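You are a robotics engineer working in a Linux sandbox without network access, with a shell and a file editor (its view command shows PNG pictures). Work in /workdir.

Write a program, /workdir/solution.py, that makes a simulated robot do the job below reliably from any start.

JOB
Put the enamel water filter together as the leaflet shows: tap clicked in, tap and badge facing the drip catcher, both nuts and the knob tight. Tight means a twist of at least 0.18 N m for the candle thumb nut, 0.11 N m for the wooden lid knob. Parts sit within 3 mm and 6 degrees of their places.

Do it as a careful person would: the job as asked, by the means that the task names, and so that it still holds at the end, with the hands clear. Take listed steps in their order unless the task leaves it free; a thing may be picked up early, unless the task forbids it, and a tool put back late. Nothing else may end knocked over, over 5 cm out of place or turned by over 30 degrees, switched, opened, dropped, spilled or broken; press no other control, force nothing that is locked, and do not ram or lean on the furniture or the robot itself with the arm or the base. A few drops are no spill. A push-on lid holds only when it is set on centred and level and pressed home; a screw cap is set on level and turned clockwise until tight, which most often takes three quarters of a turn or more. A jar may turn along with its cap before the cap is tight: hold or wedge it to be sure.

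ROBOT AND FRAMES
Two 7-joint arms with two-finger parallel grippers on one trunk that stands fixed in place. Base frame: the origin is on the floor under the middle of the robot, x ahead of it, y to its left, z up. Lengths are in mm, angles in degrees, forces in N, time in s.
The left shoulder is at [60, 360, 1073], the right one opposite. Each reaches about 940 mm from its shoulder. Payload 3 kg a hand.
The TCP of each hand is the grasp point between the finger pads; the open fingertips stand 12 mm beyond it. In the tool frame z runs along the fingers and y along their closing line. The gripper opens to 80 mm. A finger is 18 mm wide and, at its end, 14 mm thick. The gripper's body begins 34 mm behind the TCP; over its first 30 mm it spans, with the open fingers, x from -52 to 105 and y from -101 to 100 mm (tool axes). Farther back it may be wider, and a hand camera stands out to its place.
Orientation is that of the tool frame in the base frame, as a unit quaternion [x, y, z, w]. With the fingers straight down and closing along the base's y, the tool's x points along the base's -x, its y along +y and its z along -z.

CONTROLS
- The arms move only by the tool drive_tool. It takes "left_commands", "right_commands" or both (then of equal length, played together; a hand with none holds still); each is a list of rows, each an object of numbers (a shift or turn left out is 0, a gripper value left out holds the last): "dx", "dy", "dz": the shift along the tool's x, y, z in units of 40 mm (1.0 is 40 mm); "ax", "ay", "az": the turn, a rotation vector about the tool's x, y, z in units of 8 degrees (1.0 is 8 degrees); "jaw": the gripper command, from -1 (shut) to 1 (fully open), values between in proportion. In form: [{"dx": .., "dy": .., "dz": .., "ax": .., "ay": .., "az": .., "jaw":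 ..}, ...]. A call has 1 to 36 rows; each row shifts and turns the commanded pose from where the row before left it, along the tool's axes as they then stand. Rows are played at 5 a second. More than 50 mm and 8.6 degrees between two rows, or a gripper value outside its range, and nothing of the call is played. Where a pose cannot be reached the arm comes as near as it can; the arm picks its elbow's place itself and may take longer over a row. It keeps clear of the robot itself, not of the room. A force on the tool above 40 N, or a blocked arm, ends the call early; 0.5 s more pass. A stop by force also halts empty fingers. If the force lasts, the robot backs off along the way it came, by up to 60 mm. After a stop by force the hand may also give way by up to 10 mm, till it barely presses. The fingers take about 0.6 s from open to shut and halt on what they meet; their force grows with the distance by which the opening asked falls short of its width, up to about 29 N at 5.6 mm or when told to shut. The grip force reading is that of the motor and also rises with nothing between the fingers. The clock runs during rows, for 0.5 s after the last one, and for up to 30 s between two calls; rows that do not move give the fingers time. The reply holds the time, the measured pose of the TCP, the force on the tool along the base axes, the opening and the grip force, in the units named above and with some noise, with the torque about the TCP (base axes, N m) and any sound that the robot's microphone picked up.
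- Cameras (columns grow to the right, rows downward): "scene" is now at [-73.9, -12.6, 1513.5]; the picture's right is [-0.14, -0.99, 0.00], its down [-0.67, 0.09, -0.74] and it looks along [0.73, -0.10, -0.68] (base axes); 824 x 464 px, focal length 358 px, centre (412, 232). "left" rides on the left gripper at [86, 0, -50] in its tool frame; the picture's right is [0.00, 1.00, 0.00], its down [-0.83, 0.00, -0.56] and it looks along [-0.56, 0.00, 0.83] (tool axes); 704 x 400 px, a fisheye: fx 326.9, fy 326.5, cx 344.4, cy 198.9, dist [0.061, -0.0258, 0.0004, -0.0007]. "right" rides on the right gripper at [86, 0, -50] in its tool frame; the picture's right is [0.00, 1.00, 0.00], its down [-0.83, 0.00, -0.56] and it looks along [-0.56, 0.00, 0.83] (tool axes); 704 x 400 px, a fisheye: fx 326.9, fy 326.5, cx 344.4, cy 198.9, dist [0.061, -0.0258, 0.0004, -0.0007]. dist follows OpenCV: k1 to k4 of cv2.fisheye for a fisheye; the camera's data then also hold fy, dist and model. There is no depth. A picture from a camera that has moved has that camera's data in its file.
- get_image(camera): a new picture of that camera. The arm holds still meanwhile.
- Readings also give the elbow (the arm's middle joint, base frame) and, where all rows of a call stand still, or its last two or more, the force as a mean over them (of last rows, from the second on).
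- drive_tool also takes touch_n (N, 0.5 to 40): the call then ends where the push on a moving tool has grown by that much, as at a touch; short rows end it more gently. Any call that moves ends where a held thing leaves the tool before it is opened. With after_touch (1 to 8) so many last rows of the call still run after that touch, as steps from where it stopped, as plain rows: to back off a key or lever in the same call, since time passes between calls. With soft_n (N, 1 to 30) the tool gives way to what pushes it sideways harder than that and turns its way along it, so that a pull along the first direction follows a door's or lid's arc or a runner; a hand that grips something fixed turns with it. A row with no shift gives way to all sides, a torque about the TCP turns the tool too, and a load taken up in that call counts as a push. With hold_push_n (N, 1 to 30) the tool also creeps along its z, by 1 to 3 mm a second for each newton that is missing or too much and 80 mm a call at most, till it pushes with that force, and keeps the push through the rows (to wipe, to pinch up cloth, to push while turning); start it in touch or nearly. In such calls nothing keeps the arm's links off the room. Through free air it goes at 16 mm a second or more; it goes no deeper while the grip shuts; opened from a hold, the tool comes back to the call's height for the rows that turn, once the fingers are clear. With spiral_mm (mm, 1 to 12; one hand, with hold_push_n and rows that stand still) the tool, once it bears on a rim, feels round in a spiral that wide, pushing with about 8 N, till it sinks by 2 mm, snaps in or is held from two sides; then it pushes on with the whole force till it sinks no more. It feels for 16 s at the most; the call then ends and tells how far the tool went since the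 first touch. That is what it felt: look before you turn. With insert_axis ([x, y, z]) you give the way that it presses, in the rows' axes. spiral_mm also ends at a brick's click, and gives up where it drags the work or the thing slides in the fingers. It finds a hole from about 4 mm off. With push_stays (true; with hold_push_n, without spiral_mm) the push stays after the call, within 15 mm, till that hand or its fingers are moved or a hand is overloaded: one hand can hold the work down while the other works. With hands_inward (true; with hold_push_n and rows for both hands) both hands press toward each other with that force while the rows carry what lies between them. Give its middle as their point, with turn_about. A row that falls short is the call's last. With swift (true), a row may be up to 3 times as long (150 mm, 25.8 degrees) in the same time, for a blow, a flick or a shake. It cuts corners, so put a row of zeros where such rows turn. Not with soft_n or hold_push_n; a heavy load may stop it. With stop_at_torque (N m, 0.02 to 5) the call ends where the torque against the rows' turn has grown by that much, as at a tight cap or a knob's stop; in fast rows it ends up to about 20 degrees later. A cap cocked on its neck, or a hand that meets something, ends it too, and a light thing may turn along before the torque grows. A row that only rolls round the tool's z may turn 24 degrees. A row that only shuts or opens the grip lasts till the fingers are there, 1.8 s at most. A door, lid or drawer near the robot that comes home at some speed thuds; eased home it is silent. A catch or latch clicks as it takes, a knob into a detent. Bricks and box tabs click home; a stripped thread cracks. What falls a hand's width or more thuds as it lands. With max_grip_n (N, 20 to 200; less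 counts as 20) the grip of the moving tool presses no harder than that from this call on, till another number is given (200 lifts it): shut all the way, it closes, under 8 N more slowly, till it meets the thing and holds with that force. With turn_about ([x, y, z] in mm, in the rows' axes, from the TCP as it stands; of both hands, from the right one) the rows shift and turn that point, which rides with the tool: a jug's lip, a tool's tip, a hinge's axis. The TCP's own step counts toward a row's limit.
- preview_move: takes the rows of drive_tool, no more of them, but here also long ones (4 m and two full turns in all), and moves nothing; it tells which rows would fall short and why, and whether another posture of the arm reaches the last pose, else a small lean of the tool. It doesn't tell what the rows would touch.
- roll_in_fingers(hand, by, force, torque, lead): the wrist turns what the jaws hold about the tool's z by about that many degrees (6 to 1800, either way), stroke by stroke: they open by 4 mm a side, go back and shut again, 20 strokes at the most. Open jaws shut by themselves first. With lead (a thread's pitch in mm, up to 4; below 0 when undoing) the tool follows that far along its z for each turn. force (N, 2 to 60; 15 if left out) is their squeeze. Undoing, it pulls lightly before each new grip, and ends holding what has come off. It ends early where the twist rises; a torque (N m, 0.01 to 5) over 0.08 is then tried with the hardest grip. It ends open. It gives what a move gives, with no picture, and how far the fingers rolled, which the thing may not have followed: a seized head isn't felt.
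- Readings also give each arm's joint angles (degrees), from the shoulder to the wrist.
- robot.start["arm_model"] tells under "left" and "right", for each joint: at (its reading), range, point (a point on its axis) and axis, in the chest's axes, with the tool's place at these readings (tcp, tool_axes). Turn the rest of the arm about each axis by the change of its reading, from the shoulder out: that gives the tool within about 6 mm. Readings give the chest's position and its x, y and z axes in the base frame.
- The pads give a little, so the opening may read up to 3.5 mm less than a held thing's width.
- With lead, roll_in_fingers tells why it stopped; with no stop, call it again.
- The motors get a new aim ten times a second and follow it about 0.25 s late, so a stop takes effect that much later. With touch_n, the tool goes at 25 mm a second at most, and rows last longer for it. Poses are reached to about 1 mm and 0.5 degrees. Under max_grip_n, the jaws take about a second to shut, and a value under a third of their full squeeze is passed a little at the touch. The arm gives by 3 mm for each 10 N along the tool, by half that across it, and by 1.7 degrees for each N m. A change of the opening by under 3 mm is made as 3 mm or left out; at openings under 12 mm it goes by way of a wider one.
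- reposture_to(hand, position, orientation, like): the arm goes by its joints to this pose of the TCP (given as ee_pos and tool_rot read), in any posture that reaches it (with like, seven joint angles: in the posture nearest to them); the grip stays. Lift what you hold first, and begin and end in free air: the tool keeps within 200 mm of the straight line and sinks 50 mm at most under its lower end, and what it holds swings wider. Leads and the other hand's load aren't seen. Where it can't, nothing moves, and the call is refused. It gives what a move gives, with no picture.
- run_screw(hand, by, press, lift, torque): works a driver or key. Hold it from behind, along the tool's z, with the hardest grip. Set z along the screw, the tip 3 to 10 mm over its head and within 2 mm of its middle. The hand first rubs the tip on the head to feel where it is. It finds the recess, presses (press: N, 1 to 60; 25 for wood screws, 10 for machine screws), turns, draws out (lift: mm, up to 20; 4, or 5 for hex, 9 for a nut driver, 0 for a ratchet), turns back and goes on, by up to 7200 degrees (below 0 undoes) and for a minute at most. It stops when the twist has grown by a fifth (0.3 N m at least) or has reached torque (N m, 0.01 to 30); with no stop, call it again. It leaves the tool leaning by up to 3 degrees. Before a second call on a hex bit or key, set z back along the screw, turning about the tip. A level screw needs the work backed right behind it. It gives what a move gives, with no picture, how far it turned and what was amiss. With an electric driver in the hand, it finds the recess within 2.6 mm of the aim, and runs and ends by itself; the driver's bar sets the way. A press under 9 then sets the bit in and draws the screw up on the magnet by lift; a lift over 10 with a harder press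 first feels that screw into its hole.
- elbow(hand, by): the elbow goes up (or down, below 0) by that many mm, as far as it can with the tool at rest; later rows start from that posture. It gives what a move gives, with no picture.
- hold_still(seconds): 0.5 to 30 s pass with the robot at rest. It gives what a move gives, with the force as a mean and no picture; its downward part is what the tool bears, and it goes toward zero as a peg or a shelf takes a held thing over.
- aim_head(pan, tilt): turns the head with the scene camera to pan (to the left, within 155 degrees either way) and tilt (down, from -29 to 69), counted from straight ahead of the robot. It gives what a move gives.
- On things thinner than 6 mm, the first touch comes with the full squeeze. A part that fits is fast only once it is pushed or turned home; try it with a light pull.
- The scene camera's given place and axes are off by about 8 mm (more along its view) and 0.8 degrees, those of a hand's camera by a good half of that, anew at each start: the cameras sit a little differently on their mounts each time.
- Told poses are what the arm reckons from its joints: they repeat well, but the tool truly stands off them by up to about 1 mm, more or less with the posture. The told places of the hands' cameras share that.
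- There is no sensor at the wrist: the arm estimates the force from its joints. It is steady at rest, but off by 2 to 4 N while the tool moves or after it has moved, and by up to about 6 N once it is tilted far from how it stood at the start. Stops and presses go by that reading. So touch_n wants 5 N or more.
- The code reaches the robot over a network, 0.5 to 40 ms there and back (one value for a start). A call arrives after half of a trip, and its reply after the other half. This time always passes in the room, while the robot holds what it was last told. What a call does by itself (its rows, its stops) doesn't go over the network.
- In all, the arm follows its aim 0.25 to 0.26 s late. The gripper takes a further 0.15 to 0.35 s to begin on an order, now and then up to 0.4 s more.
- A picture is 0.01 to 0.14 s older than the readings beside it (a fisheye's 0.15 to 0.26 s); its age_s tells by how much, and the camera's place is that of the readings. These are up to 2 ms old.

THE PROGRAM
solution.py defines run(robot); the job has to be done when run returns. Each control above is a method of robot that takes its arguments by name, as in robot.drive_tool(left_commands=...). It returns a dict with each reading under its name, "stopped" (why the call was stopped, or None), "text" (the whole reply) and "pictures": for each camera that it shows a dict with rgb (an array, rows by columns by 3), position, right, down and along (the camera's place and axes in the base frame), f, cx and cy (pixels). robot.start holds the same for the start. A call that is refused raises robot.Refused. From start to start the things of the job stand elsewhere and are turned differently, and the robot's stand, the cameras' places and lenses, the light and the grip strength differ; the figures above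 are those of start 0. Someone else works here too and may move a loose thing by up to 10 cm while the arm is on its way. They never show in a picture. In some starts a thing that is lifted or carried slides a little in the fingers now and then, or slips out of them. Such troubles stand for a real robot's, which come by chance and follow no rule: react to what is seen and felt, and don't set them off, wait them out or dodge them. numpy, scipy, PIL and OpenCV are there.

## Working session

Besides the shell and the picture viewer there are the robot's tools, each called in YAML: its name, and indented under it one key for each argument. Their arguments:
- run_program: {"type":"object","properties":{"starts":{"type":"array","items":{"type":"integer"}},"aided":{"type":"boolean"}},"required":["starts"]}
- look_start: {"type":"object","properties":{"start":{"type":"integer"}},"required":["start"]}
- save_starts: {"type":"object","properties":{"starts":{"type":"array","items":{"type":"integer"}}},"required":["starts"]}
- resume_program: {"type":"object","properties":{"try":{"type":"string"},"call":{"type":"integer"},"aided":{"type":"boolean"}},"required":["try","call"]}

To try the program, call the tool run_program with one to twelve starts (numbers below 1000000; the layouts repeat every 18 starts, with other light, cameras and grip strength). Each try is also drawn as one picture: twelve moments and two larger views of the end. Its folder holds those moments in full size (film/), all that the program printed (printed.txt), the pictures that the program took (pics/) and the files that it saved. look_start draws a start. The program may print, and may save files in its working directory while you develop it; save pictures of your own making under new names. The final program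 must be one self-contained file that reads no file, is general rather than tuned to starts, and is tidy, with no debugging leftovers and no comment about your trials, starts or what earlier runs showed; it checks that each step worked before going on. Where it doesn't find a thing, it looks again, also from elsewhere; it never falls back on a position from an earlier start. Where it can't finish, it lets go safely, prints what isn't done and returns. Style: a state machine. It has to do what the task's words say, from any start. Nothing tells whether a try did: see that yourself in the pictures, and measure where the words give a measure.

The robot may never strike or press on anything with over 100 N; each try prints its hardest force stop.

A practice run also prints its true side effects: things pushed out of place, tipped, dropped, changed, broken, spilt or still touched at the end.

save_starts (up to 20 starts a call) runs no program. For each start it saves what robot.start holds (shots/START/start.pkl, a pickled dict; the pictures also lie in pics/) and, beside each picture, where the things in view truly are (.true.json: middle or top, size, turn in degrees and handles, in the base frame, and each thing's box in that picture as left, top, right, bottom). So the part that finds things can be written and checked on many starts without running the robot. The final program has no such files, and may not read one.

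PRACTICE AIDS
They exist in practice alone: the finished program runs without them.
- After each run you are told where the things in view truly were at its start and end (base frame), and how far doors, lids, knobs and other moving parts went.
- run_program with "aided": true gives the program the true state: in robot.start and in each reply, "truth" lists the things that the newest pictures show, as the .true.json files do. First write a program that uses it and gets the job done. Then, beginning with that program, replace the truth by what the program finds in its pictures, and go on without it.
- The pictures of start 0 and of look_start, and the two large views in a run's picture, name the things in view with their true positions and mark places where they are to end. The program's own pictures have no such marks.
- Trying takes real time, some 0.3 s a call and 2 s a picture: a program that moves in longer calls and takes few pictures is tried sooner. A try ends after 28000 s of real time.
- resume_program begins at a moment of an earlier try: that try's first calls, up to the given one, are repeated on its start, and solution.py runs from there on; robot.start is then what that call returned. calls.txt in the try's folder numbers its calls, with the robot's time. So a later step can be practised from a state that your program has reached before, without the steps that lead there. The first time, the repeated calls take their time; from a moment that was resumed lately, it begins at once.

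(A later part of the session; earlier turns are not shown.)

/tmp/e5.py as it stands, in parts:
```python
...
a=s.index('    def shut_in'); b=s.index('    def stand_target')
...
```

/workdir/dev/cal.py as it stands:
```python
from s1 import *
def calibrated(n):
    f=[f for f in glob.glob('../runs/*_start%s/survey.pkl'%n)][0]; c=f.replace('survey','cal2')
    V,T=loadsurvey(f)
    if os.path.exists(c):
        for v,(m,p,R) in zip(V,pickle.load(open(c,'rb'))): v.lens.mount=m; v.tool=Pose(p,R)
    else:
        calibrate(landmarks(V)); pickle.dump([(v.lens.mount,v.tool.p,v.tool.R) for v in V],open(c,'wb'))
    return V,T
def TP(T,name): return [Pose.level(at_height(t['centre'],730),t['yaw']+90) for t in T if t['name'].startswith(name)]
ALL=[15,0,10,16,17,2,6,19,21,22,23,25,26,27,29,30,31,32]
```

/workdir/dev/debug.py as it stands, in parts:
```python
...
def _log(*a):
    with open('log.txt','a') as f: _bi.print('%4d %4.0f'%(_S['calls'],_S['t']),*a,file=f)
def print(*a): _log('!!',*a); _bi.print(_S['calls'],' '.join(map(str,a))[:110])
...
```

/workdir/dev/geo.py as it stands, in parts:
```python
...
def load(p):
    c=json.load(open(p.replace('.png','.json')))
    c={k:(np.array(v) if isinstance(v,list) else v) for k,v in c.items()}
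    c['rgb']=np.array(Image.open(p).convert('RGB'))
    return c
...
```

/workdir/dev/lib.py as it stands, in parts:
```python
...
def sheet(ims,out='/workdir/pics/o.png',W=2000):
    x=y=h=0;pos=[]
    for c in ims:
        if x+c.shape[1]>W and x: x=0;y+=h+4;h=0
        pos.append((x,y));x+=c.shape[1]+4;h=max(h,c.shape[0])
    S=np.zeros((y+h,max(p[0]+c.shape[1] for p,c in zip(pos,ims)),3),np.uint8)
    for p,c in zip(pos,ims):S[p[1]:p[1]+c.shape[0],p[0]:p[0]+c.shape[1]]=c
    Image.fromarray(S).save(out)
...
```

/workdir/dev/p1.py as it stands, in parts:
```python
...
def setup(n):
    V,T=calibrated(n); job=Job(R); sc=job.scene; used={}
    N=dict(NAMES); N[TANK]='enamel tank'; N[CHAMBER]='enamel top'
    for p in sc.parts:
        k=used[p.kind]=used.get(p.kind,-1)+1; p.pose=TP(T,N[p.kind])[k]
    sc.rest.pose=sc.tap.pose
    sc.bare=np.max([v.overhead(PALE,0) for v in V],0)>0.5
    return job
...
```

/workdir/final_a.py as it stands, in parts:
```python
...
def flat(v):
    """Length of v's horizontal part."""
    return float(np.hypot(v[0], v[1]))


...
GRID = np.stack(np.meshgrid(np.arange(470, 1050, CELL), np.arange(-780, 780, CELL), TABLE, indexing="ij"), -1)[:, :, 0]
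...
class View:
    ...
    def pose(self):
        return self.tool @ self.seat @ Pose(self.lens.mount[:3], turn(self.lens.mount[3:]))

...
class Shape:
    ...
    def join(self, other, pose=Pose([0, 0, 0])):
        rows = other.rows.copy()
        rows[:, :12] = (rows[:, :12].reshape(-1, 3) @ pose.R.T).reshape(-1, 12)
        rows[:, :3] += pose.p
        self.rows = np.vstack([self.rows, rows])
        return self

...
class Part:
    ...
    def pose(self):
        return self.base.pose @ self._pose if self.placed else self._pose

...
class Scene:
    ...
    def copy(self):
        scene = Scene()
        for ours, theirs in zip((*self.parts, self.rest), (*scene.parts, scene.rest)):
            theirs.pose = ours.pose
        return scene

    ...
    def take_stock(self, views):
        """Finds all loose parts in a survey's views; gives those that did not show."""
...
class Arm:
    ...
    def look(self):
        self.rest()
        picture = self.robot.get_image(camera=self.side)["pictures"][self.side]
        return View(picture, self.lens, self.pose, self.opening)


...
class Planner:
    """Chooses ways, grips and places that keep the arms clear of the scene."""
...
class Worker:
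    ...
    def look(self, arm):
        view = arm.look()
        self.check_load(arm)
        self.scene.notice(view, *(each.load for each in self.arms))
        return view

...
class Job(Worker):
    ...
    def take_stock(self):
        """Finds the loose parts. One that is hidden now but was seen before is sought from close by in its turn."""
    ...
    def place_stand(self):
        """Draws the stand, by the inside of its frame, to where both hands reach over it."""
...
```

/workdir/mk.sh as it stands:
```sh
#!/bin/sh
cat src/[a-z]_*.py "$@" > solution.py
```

View /workdir/runs/061_start1013/film.png

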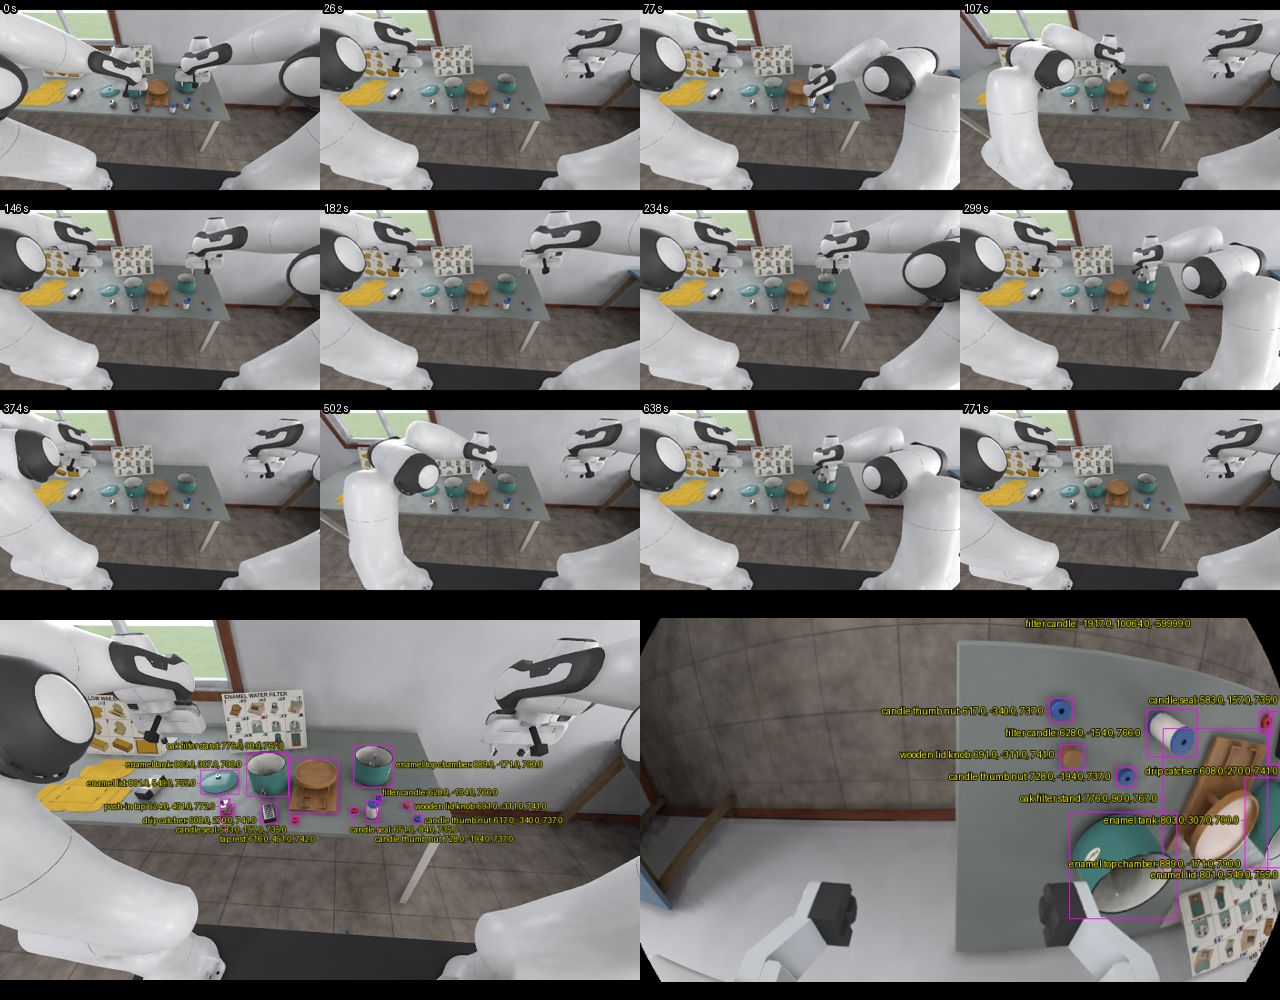

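```bash
cd /workdir; ls runs/061_start1013/pics | head -40; ls runs/061_start1013/film; cat dev/show.py; cat dev/last.py; cat dev/debug.py
```

```text
000_left.json
000_left.png
000_right.json
000_right.png
000_scene.json
000_scene.png
006_left.json
006_left.png
009_left.json
009_left.png
014_left.json
014_left.png
018_left.json
018_left.png
024_right.json
024_right.png
027_right.json
027_right.png
032_right.json
032_right.png
036_right.json
036_right.png
042_right.json
042_right.png
048_right.json
048_right.png
062_left.json
062_left.png
066_left.json
066_left.png
071_left.json
071_left.png
074_left.json
074_left.png
080_right.json
080_right.png
085_right.json
085_right.png
090_right.json
090_right.png
00_0s.png
01_26s.png
02_77s.png
03_107s.png
04_146s.png
05_182s.png
06_234s.png
07_299s.png
08_374s.png
09_502s.png
10_638s.png
11_771s.png
from lib import *
# show.py run call[:x0,y0,x1,y1] ... (picture turned so that the fingers are on top)
V=views(sys.argv[1]); ims=[]
for a in sys.argv[2:]:
    c,_,box=a.partition(':'); c=min(V.calls,key=lambda k:abs(k-int(c))); im=V[c].rgb.astype(np.uint8)[::-1,::-1]
    if box: x0,y0,x1,y1=map(int,box.split(',')); im=im[y0:y1,x0:x1]; s=min(700/im.shape[1],500/im.shape[0])
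    else: s=1
    im=cv2.resize(im,None,fx=s,fy=s,interpolation=cv2.INTER_CUBIC); cv2.putText(im,str(c),(4,16),0,.6,(255,255,0),2); ims.append(im)
sheet(ims,W=1420)
from lib import *
d=sorted(glob.glob('/workdir/runs/%s*'%sys.argv[1]))[0]; n=int(sys.argv[2]); s=float(sys.argv[3]) if len(sys.argv)>3 else 1
P=sorted(glob.glob(d+'/pics/*.png'),key=lambda p:int(os.path.basename(p).split('_')[0]))
sheet([cv2.resize(np.array(Image.open(p).convert('RGB'))[::-1,::-1],None,fx=s,fy=s,interpolation=cv2.INTER_CUBIC) for p in P[-n:]])


# ======== debugging aids (development only)
import time as _time
np.set_printoptions(suppress=True, precision=1, linewidth=200)
_NAMES={STAND:'oak filter stand',CATCHER:'drip catcher',TANK:'enamel tank',CHAMBER:'enamel top',TAP:'push-in tap',CANDLE:'filter candle',FALLEN_CANDLE:'filter candle',LID:'enamel lid',SEAL:'candle seal',NUT:'candle thumb nut',KNOB:'wooden lid knob'}
_S={'truth':[],'calls':0,'t':0,'pic':0}
class _Robot:
    def __init__(s,r): s.r=r; s.start=r.start; s.Refused=r.Refused
    def __getattr__(s,n):
        def f(**k):
            _S['calls']+=1
            rep=getattr(s.r,n)(**k)
            if 'time' in rep: _S['t']=rep['time']
            if n=='get_image': _S['truth']=rep.get('truth',[]); _S['pic']=_S['calls']
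            for l in rep['text'].splitlines():
                if l.startswith('heard'): _log('   ',l)
            if rep.get('stopped') and 'as much as was asked' not in rep['stopped'] and 'torque' not in rep['stopped']: _log('    STOP',rep['stopped'][:110])
            return rep
        return f
import builtins as _bi
def _log(*a):
    with open('log.txt','a') as f: _bi.print('%4d %4.0f'%(_S['calls'],_S['t']),*a,file=f)
def print(*a): _log('!!',*a); _bi.print(_S['calls'],' '.join(map(str,a))[:110])
def _true(kind,pose):
    c=[t for t in _S['truth'] if t['name'].startswith(_NAMES.get(kind,'??'))]
    if not c: return ''
    mid=pose(Z*(42 if kind is TAP else kind.height/2))
    t=min(c,key=lambda t:np.linalg.norm(mid-t['centre']))
    return 'err %s'%(mid-t['centre'])+('' if kind.round and not kind.mark else ' yaw %.1f'%wrap(pose.yaw-t['yaw']-90))+(' tilt %s'%t['tilt'] if t['tilt'] and kind is not TAP else '')
def _hand(p): y,l=hand_angles(p); return '%s yaw %.0f lean %.0f'%(p.p.round(),y,np.linalg.norm(l))
def _wrap(cls,name,after=None,before=None):
    f=getattr(cls,name)
    def g(self,*a,**k):
        if before: before(self,*a,**k)
        r=f(self,*a,**k)
        if after: after(r,self,*a,**k)
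        return r
    g.__name__=name; setattr(cls,name,g)
_last=[None]
for _n in 'take_stock stand_up place_stand place_catcher place_tank fit_tap place_chamber place_seals place_candles fit_nuts square_up place_lid fit_knob finish recover'.split():
    def _b(self,_n=_n):
        if _last[0]!=_n: _log('==',_n)
        _last[0]=_n
    _wrap(Job,_n,before=_b)
_quiet=[0]
_wrap(Scene,'notice',before=lambda *a:_quiet.__setitem__(0,1),after=lambda *a:_quiet.__setitem__(0,0))
_wrap(Scene,'sight_on_base',before=lambda *a:_quiet.append(_quiet[0]) or _quiet.__setitem__(0,1),after=lambda r,s,part,v:(_quiet.__setitem__(0,_quiet.pop()),_log('    see',part.kind.name,'%d/%d'%(r.hits,r.expected),r.pose.p,'tilt %.1f'%r.pose.tilt,_true(part.kind,r.pose))))
_wrap(Scene,'take_stock',before=lambda *a:_quiet.__setitem__(0,1),after=lambda r,s,v:(_quiet.__setitem__(0,0),_log('  stock missing',[p.kind.name for p in r])))
_wrap(Scene,'sight',after=lambda r,s,part,views,*a,**k:_quiet[0] or _log('    see',part.kind.name,'%d/%d'%(r.hits,r.expected),r.pose.p,'tilt %.1f'%r.pose.tilt if r.pose.tilt>.05 else '',_true(part.kind,r.pose)))
_wrap(Scene,'search',after=lambda r,s,part,views,*a:len(views)>1 or _log('    search',part.kind.name,r,part.pose.p,_true(part.kind,part.pose)))
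_wrap(Scene,'find_yaw',after=lambda r,s,part,views:_log('    yaw',part.kind.name,r,'%.1f'%part.pose.yaw,_true(part.kind,part.pose)))
_wrap(Scene,'follow_turn',after=lambda r,s,pot,part,sh,views:_log('    turn',pot.kind.name,r,'%.1f'%pot.pose.yaw,(lambda f:'%d/%d'%(f.hits,f.expected))(fit(sh,part.pose,views,(1,1,1.5,0,0,0),(3,2),s.screens(part))),_true(pot.kind,pot.pose)))
_wrap(Job,'aim_tap',after=lambda r,s,arm:_log('   aim',r.p,'socket',(r@arm.hold@s.scene.tap.place.inverse()).p-s.scene.tank.pose.p,_true(TANK,s.scene.tank.pose),_true(TAP,arm.load.pose)))
_wrap(Planner,'transfer',after=lambda r,s,part,*a,**k:_log('  plan',part.kind.name,*(('%.1f'%r.cost,r.arm.side,_hand(part.pose@r.grip),'->',_hand(r.goal@r.grip)) if r else ('NONE',))))
_wrap(Planner,'stand_target',after=lambda r,s:_log('  target',r.p,round(r.yaw),[p.kind.name for p in s.in_way(r)]))
_wrap(Worker,'lower',after=lambda r,s,arm,*a:_log('   lowered to %.1f above'%r,arm.pose.p,'F',arm.force,'open',arm.opening))
def _held(r,s,arm,v):
    k=arm.load.kind; g=min(k.grips,key=lambda g:g.distance_to(arm.hold.inverse())+g.angle_to(arm.hold.inverse())); d=arm.hold@g; f=fit(k.held,arm.load.pose,[v],(.01,0,0,0,0,0),(2,),s.scene.screens(arm.load))
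    _log('    hold',k.name,r,'%d/%d'%(f.hits,f.expected),d.p,Rotation.from_matrix(d.R).as_rotvec(degrees=True),_true(k,arm.load.pose))
_wrap(Worker,'check_hold',after=_held)
_wrap(Job,'confirm',after=lambda r,s,part,*a:_log('   confirm',part.kind.name,r))
_wrap(Job,'push_home',after=lambda r,s,arm,*a:_log('   pushed',r,arm.pose.p,arm.force))
def _pots():
    return ' '.join('%s %d'%(t['name'][-4:],t['yaw']+90) for t in _S['truth'] if t['centre'][2]>800 and t['name'][:6]=='enamel' or t['centre'][2]>1000)
_wrap(Job,'stroke',after=lambda r,s,arm,part,d,P:(r>.12 and arm.look(),_log('   stroke %d P%d -> %d twist %.2f'%(d,P,s.turned[part],r),arm.pose.p[2],_pots() if r>.12 else '')))
_wrap(Arm,'press',after=lambda r,s,rows,*a,**k:len(rows)==5 and _log('   pressed',k,s.pose.p,s.force))
_wrap(Job,'square_up',after=lambda r,s:_log('   facing %.1f %.1f'%(s.facing(s.scene.tank),s.facing(s.scene.chamber)),_pots()))
import pickle as _pk
def _keep(r,s):
    with open('views.pkl','ab') as f: _pk.dump(dict(call=_S['calls'],side=s.side,p=s.pose.p,R=s.pose.R,opening=s.opening,joints=s.joints,mount=s.lens.mount,gains=s.lens.gains,truth=_S['truth']),f)
_wrap(Arm,'look',after=_keep)
def _restore(job):
    sc=job.scene; used={}; sc.calibrated=True
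    for arm in job.arms:
        m,g=_SNAP['lens'][arm.side]; arm.lens.mount,arm.lens.gains=np.array(m),np.array(g,np.float32)
        if arm.side==_SNAP['busy']: job.busy=arm
    def true(p):
        L=[v for n,v in _SNAP['T'].items() if n.startswith(_NAMES[p.kind])][0]; L=sorted(L,key=lambda t:t[0][2])
        k=used[p.kind]=used.get(p.kind,-1)+1; c,y=L[min(k,len(L)-1)]
        return Pose.level(np.array(c)-Z*(42 if p.kind is TAP else p.kind.height/2),y+90)
    names=dict(catcher=sc.catcher,tank=sc.tank,tap=sc.tap,chamber=sc.chamber,s0=sc.seals[0],s1=sc.seals[1],c0=sc.candles[0],c1=sc.candles[1],n0=sc.nuts[0],n1=sc.nuts[1],lid=sc.lid,knob=sc.knob)
    sc.stand.pose=true(sc.stand); job.target=sc.stand.pose; P=_SNAP['placed']
    if P and P[0].startswith('-'): P=list(names)[:list(names).index(P[0][1:])+1]
    for n,p in names.items():
        if n in P:
            p.set(Pose.level(at_height(true(p).p,p.goal.p[2]),[v for k,v in _SNAP['T'].items() if k.startswith(_NAMES[p.kind])][0][0][1]+90) if n in('tank','chamber','lid') else p.goal,True)
            if p.kind in (NUT,KNOB): job.tight.add(p)
        else: p.pose=true(p); p.pose=Pose(at_height(p.pose.p,TABLE),p.pose.R)
    c,y=_SNAP['T']['tap rest'][0]; sc.rest.pose=Pose.level(at_height(c,TABLE),y+90)@Pose([8,0,0])
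    sc.bare=(GRID[...,0]>535)&(GRID[...,1]>-520)
def run(robot):
    r=_Robot(robot)
    if '_SNAP' in globals(): r.start=robot.hold_still(seconds=0.5)
    job=Job(r)
    try:
        if '_SNAP' in globals():
            _restore(job); first=[job.take_stock]; job.take_stock=lambda:(job.__dict__.pop('take_stock'),job.place_stand)[1]
        experiment(job) if 'experiment' in globals() else job.run()
    finally: _log('end; cpu %.0f s'%_time.process_time())
```

```bash
cd /workdir; cat > dev/x_early.py <<'EOF'

def experiment(job):
    old=Planner.route
    def route(s,arm,target):
        w=old(s,arm,target)
        if arm.load: _log('   route',arm.aim.p,[p.p.round() for p in w] if w else None)
        return w
    Planner.route=route
    job.take_stock()
    try:
        for _ in range(3): job.place_stand()
    except Setback as e:
        print(e)
        for k in range(6):
            job.busy.look()
EOF
./mk.sh dev/debug.py dev/x_early.py
```

```text
(no output)
```

run_program:
  starts: [1013]
  aided: true

```text
start 1013: the program ran to its end; ended at 200 s after 106 calls; force stops 0; side effects: none; picture: runs/062_start1013/film.png
truly, at the start (base frame, mm): oak filter stand middle [776.0, 90.0, 767.0], turned -90.0 degrees; drip catcher middle [608.0, 270.0, 741.0], turned 20.0 degrees; enamel tank middle [803.0, 307.0, 790.0], turned -92.0 degrees; enamel top chamber middle [889.0, -171.0, 790.0], turned -21.0 degrees; candle seal middle [651.0, -84.0, 735.0], turned -33.0 degrees; filter candle middle [582.0, -45.0, 766.0], turned -119.0 degrees; candle seal middle [583.0, 157.0, 735.0], turned 59.0 degrees; filter candle middle [628.0, -154.0, 766.0], turned -41.0 degrees; enamel lid middle [801.0, 549.0, 755.0], turned -135.0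 degrees; push-in tap middle [624.0, 451.0, 772.0], turned -92.0 degrees; candle thumb nut middle [728.0, -194.0, 737.0], turned 9.0 degrees; candle thumb nut middle [617.0, -340.0, 737.0], turned -172.0 degrees; wooden lid knob middle [691.0, -311.0, 741.0], turned 60.0 degrees; tap rest middle [616.0, 451.0, 742.0], turned -92.0 degrees
truly, at the end (base frame, mm): oak filter stand middle [776.0, 90.0, 767.0], turned -90.0 degrees; drip catcher middle [608.0, 270.0, 741.0], turned 20.0 degrees; enamel tank middle [803.0, 307.0, 790.0], turned -92.0 degrees; enamel top chamber middle [889.0, -171.0, 790.0], turned -21.0 degrees; candle seal middle [596.0, -438.0, 735.0], turned -34.0 degrees; filter candle middle [794.0, -384.0, 766.0], turned -89.0 degrees; candle seal middle [578.0, -258.0, 735.0], turned -17.0 degrees; filter candle middle [628.0, -154.0, 766.0], turned -41.0 degrees; enamel lid middle [801.0, 549.0, 755.0], turned -135.0 degrees; push-in tap middle [624.0, 451.0, 772.0], turned -92.0 degrees; candle thumb nut middle [728.0, -194.0, 737.0], turned 9.0 degrees; candle thumb nut middle [617.0, -340.0, 737.0], turned -172.0 degrees; wooden lid knob middle [691.0, -311.0, 741.0], turned 60.0 degrees; tap rest middle [616.0, 451.0, 742.0], turned -92.0 degrees
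```

```bash
cd /workdir; cat runs/062_start1013/log.txt | cut -c1-220; head -52 runs/062_start1013/calls.txt | tail -24
```

```text
   0    0 == take_stock
  30   40     yaw tank True -1.6 err [-0.7  0.2  0. ] yaw 0.4
  30   40     yaw top chamber True 68.7 err [ 0.3 -0.3  0. ] yaw -0.3
  30   40   stock missing []
  30   40 == place_stand
  30   40   target [662. -10. 730.] 0 ['filter candle', 'candle seal', 'candle seal']
  30   40   plan filter candle 2.6 right [582. -45. 798.] yaw 75 lean 0 -> [ 794. -384.  798.] yaw 105 lean 0
  35   76     see filter candle 79/80 [582.2 -44.4 730.3]  err [0.2 0.6 0.3]
  39   82     see filter candle 80/80 [581.8 -44.2 730.5]  err [-0.2  0.8  0.5]
  44   88    route [581.8 -44.2 833. ] [array([582., -44., 923.]), array([ 734., -382.,  923.]), array([ 794., -384.,  833.])]
  48   96     hold filter candle True 66/68 [ 0.   0.  -0.1] [ 0.1 -0.2 -0.2] err [ 0.2 -0.   0.1]
  50  104    lowered to 0.4 above [ 794.3 -383.7  798.3] F [-0.4  0.5  0.4] open 44.6
  54  109     see filter candle 80/80 [ 794.  -383.5  730.6]  err [0.  0.5 0.6]
  54  109   target [662. -10. 730.] 0 ['candle seal', 'candle seal']
  54  109   plan candle seal 3.8 right [582. 157. 744.] yaw 165 lean 0 -> [ 578. -258.  744.] yaw 90 lean 0
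  61  122     see candle seal 60/60 [582.2 157.7 730.6]  err [-0.8  0.7  0.6]
  65  129     see candle seal 60/60 [582.2 157.8 730.8]  err [-0.8  0.8  0.8]
  71  135    route [582.2 157.8 778.5] [array([490.,  66., 818.]), array([ 578., -257.,  818.]), array([ 578., -257.,  779.])]
  76  144     hold candle seal True 34/46 [ 0.5  0.1 -0.2] [ 0.2 -0.6 -0.1] err [ 0.6  0.6 -0.2]
  78  152    lowered to 0.3 above [ 577.7 -257.2  743.6] F [0.2 0.7 0. ] open 26.4
  82  156     see candle seal 58/60 [ 577.5 -258.4  730.6]  err [-0.5 -0.4  0.6]
  82  156   target [662. -10. 730.] 0 ['candle seal']
  82  156   plan candle seal 5.3 right [650. -84. 744.] yaw 105 lean 0 -> [ 596. -438.  744.] yaw 105 lean 0
  87  166     see candle seal 58/60 [650.5 -83.6 730.5]  err [-0.5  0.4  0.5]
  91  174     see candle seal 60/60 [650.7 -83.5 730.8]  err [-0.3  0.5  0.8]
  96  180    route [650.7 -83.5 778.5] [array([651., -83., 868.]), array([ 596., -438.,  868.]), array([ 596., -438.,  778.])]
 100  188     hold candle seal True 34/46 [-0.4  0.1 -1.4] [-0.2 -0.4 -0. ] err [-0.1  0.7  1.2]
 102  195    lowered to 0.5 above [ 596.1 -438.6  742.6] F [ 0.6  0.7 -0.3] open 26.7
 106  200     see candle seal 60/60 [ 595.5 -438.   730.4]  err [-0.5  0.   0.4]
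 106  200 end; cpu 53 s
29 39.5 s hold_still
30 39.5 s get_image
31 70.8 s drive_tool
32 73.5 s drive_tool
33 74.5 s reposture_to
34 75.5 s hold_still
35 75.5 s get_image
36 76.6 s drive_tool
37 81.3 s drive_tool
38 82.3 s hold_still
39 82.3 s get_image
40 83.4 s drive_tool
41 84.3 s drive_tool
42 85.2 s drive_tool
43 86.7 s drive_tool
44 88.3 s drive_tool
45 93.8 s drive_tool
46 95.5 s drive_tool
47 96.5 s hold_still
48 96.5 s get_image
49 98.6 s drive_tool
50 104.5 s drive_tool
51 105.9 s drive_tool
52 107.8 s drive_tool
```

```bash
cd /workdir; python3 - <<'EOF'
import json,glob
for p in sorted(glob.glob('runs/061_start1013/pics/*.json'))[10:16]:
    j=json.load(open(p)); print(p,{k:j[k] for k in j if k in('position','along')})
EOF
cd dev; python3 - <<'EOF'
from lib import *
d='/workdir/runs/061_start1013/pics/'
ims=[np.array(Image.open(d+n).convert('RGB'))[::-1,::-1].copy() for n in ('042_right.png','048_right.png','036_right.png','090_right.png')]
sheet(ims,W=1420)
EOF
```

```text
runs/061_start1013/pics/036_right.json {'position': [514.1, -198.6, 1139.7], 'along': [0.5575, -0.0019, -0.8302]}
runs/061_start1013/pics/042_right.json {'position': [560.5, -126.6, 908.1], 'along': [0.1464, 0.5428, -0.827]}
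runs/061_start1013/pics/048_right.json {'position': [559.6, -126.4, 848.3], 'along': [0.1465, 0.5427, -0.8271]}
runs/061_start1013/pics/062_left.json {'position': [494.3, 499.7, 1140.2], 'along': [0.5588, -0.0031, -0.8293]}
runs/061_start1013/pics/066_left.json {'position': [671.0, 560.4, 1030.8], 'along': [0.1958, -0.5253, -0.8281]}
runs/061_start1013/pics/071_left.json {'position': [671.8, 38.3, 1030.0], 'along': [0.1867, 0.5318, -0.826]}
```

```bash
cd /workdir; cat dev/dry.py; cat dev/lib.py; grep -n "GRID\b.*=\|^CELL" src/b_view.py; ls shots | head -30
```

```text
# offline dry run of the planning with ideal motion and sight; optional random mover
from p1 import *
import random,time,traceback
class FakeFit:
    good=True; support=1; hits=expected=50; merit=25
    def __init__(s,p): s.pose=p
class FakeView:
    share=lambda *a:0
_P=sys.modules['p1'].Planner; _old=_P.route
def _route(s,arm,t):
    r=_old(s,arm,t)
    if not r: sys.modules['p1'].print('NOROUTE',arm.side,arm.aim.p.round(),np.round(hand_angles(arm.aim)[0]),hand_angles(arm.aim)[1].round(),'->',t.p.round(),np.round(hand_angles(t)[0]),hand_angles(t)[1].round(),arm.load and arm.load.kind.name)
    return r
_P.route=_route
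def dry(n,seed,verbose=False):
    job=setup(n); sc=job.scene; rng=np.random.default_rng(seed*100+n); log=[]
    victims=set() if seed==0 else set(rng.choice([p for p in sc.parts if p.kind is not TAP],3,replace=False))
    for arm in job.arms:
        def move(*t,arm=arm,**k): arm.aim=arm.pose=t[-1]; arm.stopped=None; return True
        def jaws(o,arm=arm): arm.opening=66 if o==80 and arm.way_out else max(o,4)
        arm.move=move; arm.jaws=jaws; arm.grips=lambda k:True; arm.rest=arm.unwind=lambda:None; arm.look=lambda:FakeView
        arm.press=lambda *a,**k:True; arm.aim=arm.pose=arm.home
    job.busy=job.arms[0]
    sc.notice=lambda *a:None; sc.follow=sc.find_yaw=sc.follow_turn=lambda *a:True; sc.sight=lambda p,*a,**k:FakeFit(p.pose)
    sc.take_stock=lambda v:[]; job.survey=lambda s:[]
    job.check_hold=lambda *a:True; job.screw_down=lambda *a:None
    def lower(arm,t,b): job.go(arm,t); return 0
    job.lower=lower; job.push_home=lambda arm,t,a:(job.go(arm,t),True)[1]; job.aim_tap=lambda arm:sc.tap.goal@arm.hold.inverse()
    job.engage=lambda arm,part,place:job.go(arm,part.base.pose@place@arm.hold.inverse())
    def seals():
        for s in sc.seals:
            if not s.placed: job.thread_on(s,(83,91))
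        return job.place_candles
    seals.__name__='place_seals'; job.place_seals=seals
    def locate(part,arm):
        if part in victims and not part.placed and part.source is None and not (part is sc.stand and job.target and part.pose.distance_to(job.target)<12):
            victims.discard(part)
            for _ in range(200):
                p=Pose.level(part.pose.p+heading(rng.uniform(0,360))*rng.uniform(30,100),part.pose.yaw+rng.uniform(-15,15))
                c=p(part.kind.cloud)
                if c[:,0].min()>530 and c[:,0].max()<990 and abs(c[:,1]).max()<640 and all(o.gap(part.kind,p)>8 for o in sc.known(part)):
                    log.append('mover %s %s->%s'%(part.kind.name,part.pose.p[:2].round(),p.p[:2].round())); part.pose=p; break
    job.locate=locate
    old=job.relay
    def relay(part,*a):
        r=old(part,*a); log.append('relay %s %s'%(part.kind.name,part.pose.p[:2].round() if r else 'FAILED')); return r
    job.relay=relay
    sys.modules['p1'].print=lambda *a:log.append(' '.join(map(str,a)))
    t0=time.time()
    try: job.run()
    except Exception: log.append(traceback.format_exc())
    del sys.modules['p1'].print
    ok=log[-1].startswith('The water')
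    print(n%18,seed,'OK ' if ok else 'BAD',sc.stand.pose.p[1].round(),'%.0fs'%(time.time()-t0),'; '.join(log[:-1] if ok else log)[:600],flush=True)
    return job
if __name__=='__main__':
    seeds=[int(s) for s in sys.argv[1].split(',')]; L=[n for n in ALL if len(sys.argv)<3 or str(n%18) in sys.argv[2].split(',')]
    for seed in seeds:
        for n in L: dry(n,seed)
import glob,json,os,sys,pickle
for f in sorted(glob.glob('/workdir/src/[a-f]_*.py')): exec(compile(open(f).read(),f,'exec'))
from PIL import Image
CAMR=np.array([[0,1,0],[-0.8274,0,-0.5616],[-0.5616,0,0.8274]]).T
def loadview(p,lens,opening=80,tool=None):
    c=json.load(open(p.replace('.png','.json'))); c['rgb']=np.array(Image.open(p).convert('RGB'))
    if tool is None:
        u,_,vt=np.linalg.svd(np.array([c[k] for k in ("right","down","along")])); R=(u@vt).T@CAMR.T; tool=Pose(c['position']-R@[86,0,-50],R)
    v=View(c,lens,tool,opening); v.name=p
    return v
def draw(v,items,sc=3,crop=True,pad=25,screens=()):
    im=cv2.resize(v.rgb.astype(np.uint8),None,fx=sc,fy=sc,interpolation=cv2.INTER_CUBIC); allp=[]
    for shape,pose in items:
        pts,_,_=shape.contour(pose.inverse()(v.pose.p)); pts=pose(pts); pts=pts[v.sees(pts,screens)]
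        if not len(pts): continue
        px=v.project(pts); allp.append(px)
        for p in px: cv2.circle(im,tuple(np.round(((p+.5)*sc-.5)*16).astype(int)),18,(255,255,0),-1,cv2.LINE_AA,4)
    if crop and allp:
        a=np.vstack(allp); lo=np.maximum(a.min(0)-pad,0).astype(int)*sc; hi=(a.max(0)+pad).astype(int)*sc
        im=im[lo[1]:hi[1],lo[0]:hi[0]]
    return im[::-1,::-1]
def sheet(ims,out='/workdir/pics/o.png',W=2000):
    x=y=h=0;pos=[]
    for c in ims:
        if x+c.shape[1]>W and x: x=0;y+=h+4;h=0
        pos.append((x,y));x+=c.shape[1]+4;h=max(h,c.shape[0])
    S=np.zeros((y+h,max(p[0]+c.shape[1] for p,c in zip(pos,ims)),3),np.uint8)
    for p,c in zip(pos,ims):S[p[1]:p[1]+c.shape[0],p[0]:p[0]+c.shape[1]]=c
    Image.fromarray(S).save(out)
np.set_printoptions(suppress=True,precision=2,linewidth=170)
def views(run):
    """{call: View} of a debug run"""
    d=glob.glob('/workdir/runs/%s*'%run)[0]; out={}; M=[]
    with open(d+'/views.pkl','rb') as f:
        while True:
            try: M.append(pickle.load(f))
            except EOFError: break
    P=[p for p in sorted(glob.glob(d+'/pics/*.png'),key=lambda p:int(os.path.basename(p).split('_')[0])) if '/000_' not in p and 'scene' not in p]
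    assert len(P)==len(M),(len(P),len(M))
    class L(dict):
        def __missing__(s,c):
            k=[m['call'] for m in M].index(c); m=M[k]; lens=Lens(); lens.mount,lens.gains=m['mount'],m['gains']
            v=loadview(P[k],lens,m['opening'],Pose(m['p'],m['R'])); v.side=m['side']; v.truth=m['truth']; s[c]=v; return v
    out=L(); out.calls=[m['call'] for m in M]; return out
def tpose(v,name,kind,k=0):
    t=[t for t in v.truth if t['name'].startswith(name)][k]
    return Pose.level(np.array(t['centre'])-Z*(42 if kind is TAP else kind.height/2),t['yaw']+90)
5:CELL = 3.0
6:GRID = np.stack(np.meshgrid(np.arange(470, 1050, CELL), np.arange(-780, 780, CELL), TABLE, indexing="ij"), -1)[:, :, 0]
0
1
10
11
12
13
14
15
16
17
2
3
4
5
6
7
8
9
```

```bash
cd /workdir; grep -h "search .* True" runs/0[3-5]*/log.txt | wc -l; for f in runs/0[3-6]*/log.txt; do grep -H "no longer in the fingers\|has slid" $f | cut -c1-120; done | tail -50
```

```text
22
runs/044_start0/log.txt:  84  161 !! place_catcher: the drip catcher is no longer in the fingers
runs/047_start11/log.txt:  73  143 !! recover: the candle seal is no longer in the fingers
runs/047_start11/log.txt: 161  284 !! place_tank: the tank is no longer in the fingers
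runs/051_start74/log.txt: 166  290 !! place_tank: the tank is no longer in the fingers
runs/054_start101/log.txt: 915 1527 !! place_lid: the lid is no longer in the fingers
runs/054_start92/log.txt: 945 1548 !! place_lid: the lid is no longer in the fingers
runs/056_start105/log.txt: 233  406 !! place_tank: the tank is no longer in the fingers
runs/056_start105/log.txt: 611  978 !! place_candles: the filter candle is no longer in the fingers
runs/056_start111/log.txt: 792 1310 !! place_lid: the lid is no longer in the fingers
runs/057_start102/log.txt: 471  776 !! place_candles: the filter candle is no longer in the fingers
runs/057_start126/log.txt: 988 1612 !! fit_knob: the lid knob is no longer in the fingers
runs/057_start126/log.txt:1044 1678 !! fit_knob: the lid knob is no longer in the fingers
runs/057_start131/log.txt: 183  323 !! place_tank: the tank is no longer in the fingers
runs/057_start135/log.txt: 909 1483 !! fit_knob: the lid knob is no longer in the fingers
```

```bash
cd /workdir; cat dev/p1.py; cd dev; python3 - <<'EOF'
from p1 import *
for n in ALL:
    job=setup(n); sc=job.scene
    print(n%18, ' '.join('%s %d'%(p.kind.name.split()[-1][:4],min(flat(p.pose.p-a.shoulder) for a in job.arms)) for p in sc.parts), '| lid',sc.lid.pose.p[:2])
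EOF
```

```text
# offline planning check on true layouts
from cal import *
import lib
for f in ('g_work','h_job'): exec(compile(open('/workdir/src/%s.py'%f).read(),f,'exec'))
class R:
    start=pickle.load(open('/workdir/shots/0/start.pkl','rb')); Refused=KeyError
def setup(n):
    V,T=calibrated(n); job=Job(R); sc=job.scene; used={}
    N=dict(NAMES); N[TANK]='enamel tank'; N[CHAMBER]='enamel top'
    for p in sc.parts:
        k=used[p.kind]=used.get(p.kind,-1)+1; p.pose=TP(T,N[p.kind])[k]
    sc.rest.pose=sc.tap.pose
    sc.bare=np.max([v.overhead(PALE,0) for v in V],0)>0.5
    return job
if __name__=='__main__':
    ims=[]
    for n in ALL:
        job=setup(n); t0=time.time(); t=job.planner.stand_target(); print(n%18,t.p,round(t.yaw),[p.kind.name for p in job.planner.in_way(t)],'%.1f'%(time.time()-t0))
        ims.append(np.dstack([job.scene.bare.astype(np.uint8)*255]*3)[::-1,::-1])
    sheet(ims,W=1600)
15 tank 697 cham 887 stan 751 lid 715 cand 638 cand 660 knob 774 nut 556 nut 515 seal 672 seal 603 catc 519 tap 548 | lid [728. 617.]
0 tank 822 cham 747 stan 787 lid 758 cand 596 cand 850 knob 660 nut 560 nut 709 seal 624 seal 762 catc 629 tap 650 | lid [816. 416.]
10 tank 794 cham 819 stan 777 lid 717 cand 618 cand 631 knob 569 nut 514 nut 852 seal 597 seal 553 catc 613 tap 539 | lid [775. 420.]
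16 tank 769 cham 758 stan 813 lid 688 cand 672 cand 607 knob 562 nut 715 nut 619 seal 564 seal 625 catc 629 tap 569 | lid [746. 415.]
17 tank 763 cham 765 stan 843 lid 678 cand 593 cand 574 knob 606 nut 554 nut 606 seal 673 seal 513 catc 589 tap 574 | lid [717. 530.]
2 tank 826 cham 890 stan 775 lid 798 cand 871 cand 531 knob 728 nut 578 nut 701 seal 565 seal 572 catc 515 tap 661 | lid [827. 582.]
6 tank 818 cham 793 stan 756 lid 685 cand 537 cand 596 knob 580 nut 527 nut 633 seal 596 seal 553 catc 555 tap 630 | lid [728. 513.]
1 tank 759 cham 795 stan 777 lid 719 cand 678 cand 610 knob 806 nut 623 nut 575 seal 602 seal 626 catc 516 tap 557 | lid [745. 581.]
3 tank 819 cham 834 stan 767 lid 742 cand 689 cand 543 knob 696 nut 590 nut 572 seal 620 seal 703 catc 616 tap 625 | lid [799. 433.]
4 tank 850 cham 815 stan 758 lid 662 cand 595 cand 646 knob 607 nut 557 nut 524 seal 546 seal 792 catc 639 tap 576 | lid [722. 355.]
5 tank 744 cham 850 stan 765 lid 764 cand 609 cand 604 knob 632 nut 688 nut 557 seal 652 seal 561 catc 555 tap 571 | lid [801. 549.]
7 tank 783 cham 770 stan 827 lid 785 cand 639 cand 588 knob 607 nut 668 nut 593 seal 567 seal 794 catc 632 tap 635 | lid [824. 542.]
8 tank 722 cham 768 stan 852 lid 748 cand 535 cand 704 knob 600 nut 514 nut 731 seal 624 seal 617 catc 572 tap 555 | lid [795. 502.]
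9 tank 780 cham 789 stan 801 lid 682 cand 607 cand 754 knob 576 nut 652 nut 557 seal 632 seal 629 catc 612 tap 586 | lid [715. 551.]
11 tank 793 cham 790 stan 820 lid 765 cand 609 cand 685 knob 550 nut 638 nut 553 seal 639 seal 608 catc 626 tap 543 | lid [810. 511.]
12 tank 780 cham 873 stan 768 lid 737 cand 535 cand 689 knob 603 nut 612 nut 586 seal 665 seal 720 catc 612 tap 559 | lid [770. 559.]
13 tank 763 cham 751 stan 766 lid 762 cand 578 cand 682 knob 610 nut 583 nut 734 seal 625 seal 529 catc 567 tap 554 | lid [820. 420.]
14 tank 788 cham 739 stan 800 lid 773 cand 620 cand 733 knob 573 nut 591 nut 634 seal 590 seal 490 catc 579 tap 580 | lid [828. 454.]
```

```bash
cd /workdir; for f in runs/0[3-6]*/log.txt; do grep -H "search .* True" $f | cut -c1-150; done | tail -50
```

```text
runs/042_start0/log.txt: 110  198     search tank True [899.2 209.5 730. ] err [-0.8  0.5  0. ] yaw -4.8
runs/042_start1/log.txt:  59  110     search candle seal True [570.7   4.7 730. ] err [1.7 0.7 0. ]
runs/044_start9/log.txt:  64  123     search candle seal True [583.1  44.1 730. ] err [0.1 0.1 0. ]
runs/045_start10/log.txt:  55  106     search candle seal True [570.4 -29.2 730. ] err [ 0.4 -0.2  0. ]
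runs/045_start15/log.txt: 107  202     search stand True [827.2 103.9 730. ] err [ 0.2 -0.1  0. ] yaw 0.4
runs/047_start43/log.txt: 429  706     search filter candle True [ 709.7 -344.5  730. ] err [0.7 1.5 0. ]
runs/048_start49/log.txt: 745 1174     search thumb nut True [ 736.3 -573.   730. ] err [ 0.3 -0.   0. ]
runs/048_start54/log.txt: 864 1465     search lid True [809.5 480.7 730. ] err [-0.5  0.7  0.5]
runs/048_start60/log.txt: 111  200     search tank True [813.9 197.4 730. ] err [-1.1  0.4  0. ] yaw -0.4
runs/051_start76/log.txt: 333  521     search filter candle True [ 578.6 -343.5  730. ] err [ 0.6 -0.5  0. ]
runs/051_start82/log.txt:  89  169     search stand True [828.2 -97.8 730. ] err [ 0.2 -0.8  0. ] yaw -0.5
runs/054_start74/log.txt: 119  210     search stand True [697.   98.3 730. ] err [-0.   0.3  0. ] yaw -0.3
runs/054_start92/log.txt:  88  165     search candle seal True [ 597.4 -159.8  730. ] err [-1.6  0.2  0. ]
runs/056_start102/log.txt: 333  535     search candle seal True [641.6 296.6 730. ] err [-0.4 -0.4  0. ]
runs/056_start105/log.txt: 597  960     search filter candle True [ 725.8 -350.1  730. ] err [ 0.8 -0.1  0. ]
runs/056_start107/log.txt:  38   79     search lid knob True [610.   62.9 730. ] err [ 1.  -0.1  0. ]
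runs/056_start111/log.txt:  40   82     search stand True [691.  -19.8 730. ] err [1.  0.2 0. ] yaw 0.4
runs/057_start126/log.txt: 253  408     search candle seal True [575.6 253.9 730. ] err [-0.4  0.9  0. ]
runs/057_start128/log.txt:1037 1707     search lid knob True [ 733.4 -282.6  730. ] err [-0.6  1.4  0. ]
runs/057_start131/log.txt: 513  864     search thumb nut True [ 766.9 -248.5  730. ] err [ 0.9 -0.5  0. ]
runs/057_start134/log.txt: 360  578     search filter candle True [ 690.5 -491.5  730. ] err [-0.5 -0.5  0. ]
runs/057_start135/log.txt:  35   76     search candle seal True [ 577.4 -148.9  730. ] err [0.4 1.1 0. ]
```

```bash
cd /workdir/dev; python3 - <<'EOF'
from p1 import *
ims=[]
for n in ALL:
    job=setup(n); b=job.scene.bare
    b2=ndimage.binary_opening(b,iterations=2)
    xs=GRID[:,0,0]; ys=GRID[0,:,1]
    fr=[xs[b2[:,(ys>a)&(ys<a+100)].mean(1)>0.5][0] for a in (-450,-50,350)]
    r=ys[b2[(xs>560)&(xs<900)].mean(0)>0.5]
    print(n%18,fr,r[0],r[-1])
    ims.append(np.dstack([b.astype(np.uint8)*255]*3)[::-1,::-1])
sheet(ims,W=1600)
EOF
```

```text
15 [np.float64(470.0), np.float64(527.0), np.float64(473.0)] -495.0 777.0
0 [np.float64(470.0), np.float64(527.0), np.float64(473.0)] -693.0 777.0
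10 [np.float64(470.0), np.float64(527.0), np.float64(476.0)] -639.0 777.0
16 [np.float64(470.0), np.float64(527.0), np.float64(476.0)] -693.0 777.0
17 [np.float64(470.0), np.float64(527.0), np.float64(473.0)] -540.0 777.0
2 [np.float64(473.0), np.float64(527.0), np.float64(473.0)] -495.0 777.0
6 [np.float64(473.0), np.float64(527.0), np.float64(470.0)] -591.0 777.0
1 [np.float64(470.0), np.float64(527.0), np.float64(476.0)] -540.0 777.0
3 [np.float64(473.0), np.float64(527.0), np.float64(476.0)] -588.0 777.0
4 [np.float64(470.0), np.float64(527.0), np.float64(473.0)] -687.0 777.0
5 [np.float64(470.0), np.float64(527.0), np.float64(473.0)] -495.0 777.0
7 [np.float64(470.0), np.float64(527.0), np.float64(476.0)] -540.0 777.0
8 [np.float64(470.0), np.float64(527.0), np.float64(476.0)] -591.0 777.0
9 [np.float64(470.0), np.float64(527.0), np.float64(470.0)] -540.0 777.0
11 [np.float64(473.0), np.float64(527.0), np.float64(473.0)] -588.0 777.0
12 [np.float64(470.0), np.float64(527.0), np.float64(476.0)] -495.0 777.0
13 [np.float64(470.0), np.float64(527.0), np.float64(473.0)] -639.0 777.0
14 [np.float64(470.0), np.float64(527.0), np.float64(470.0)] -588.0 777.0
```

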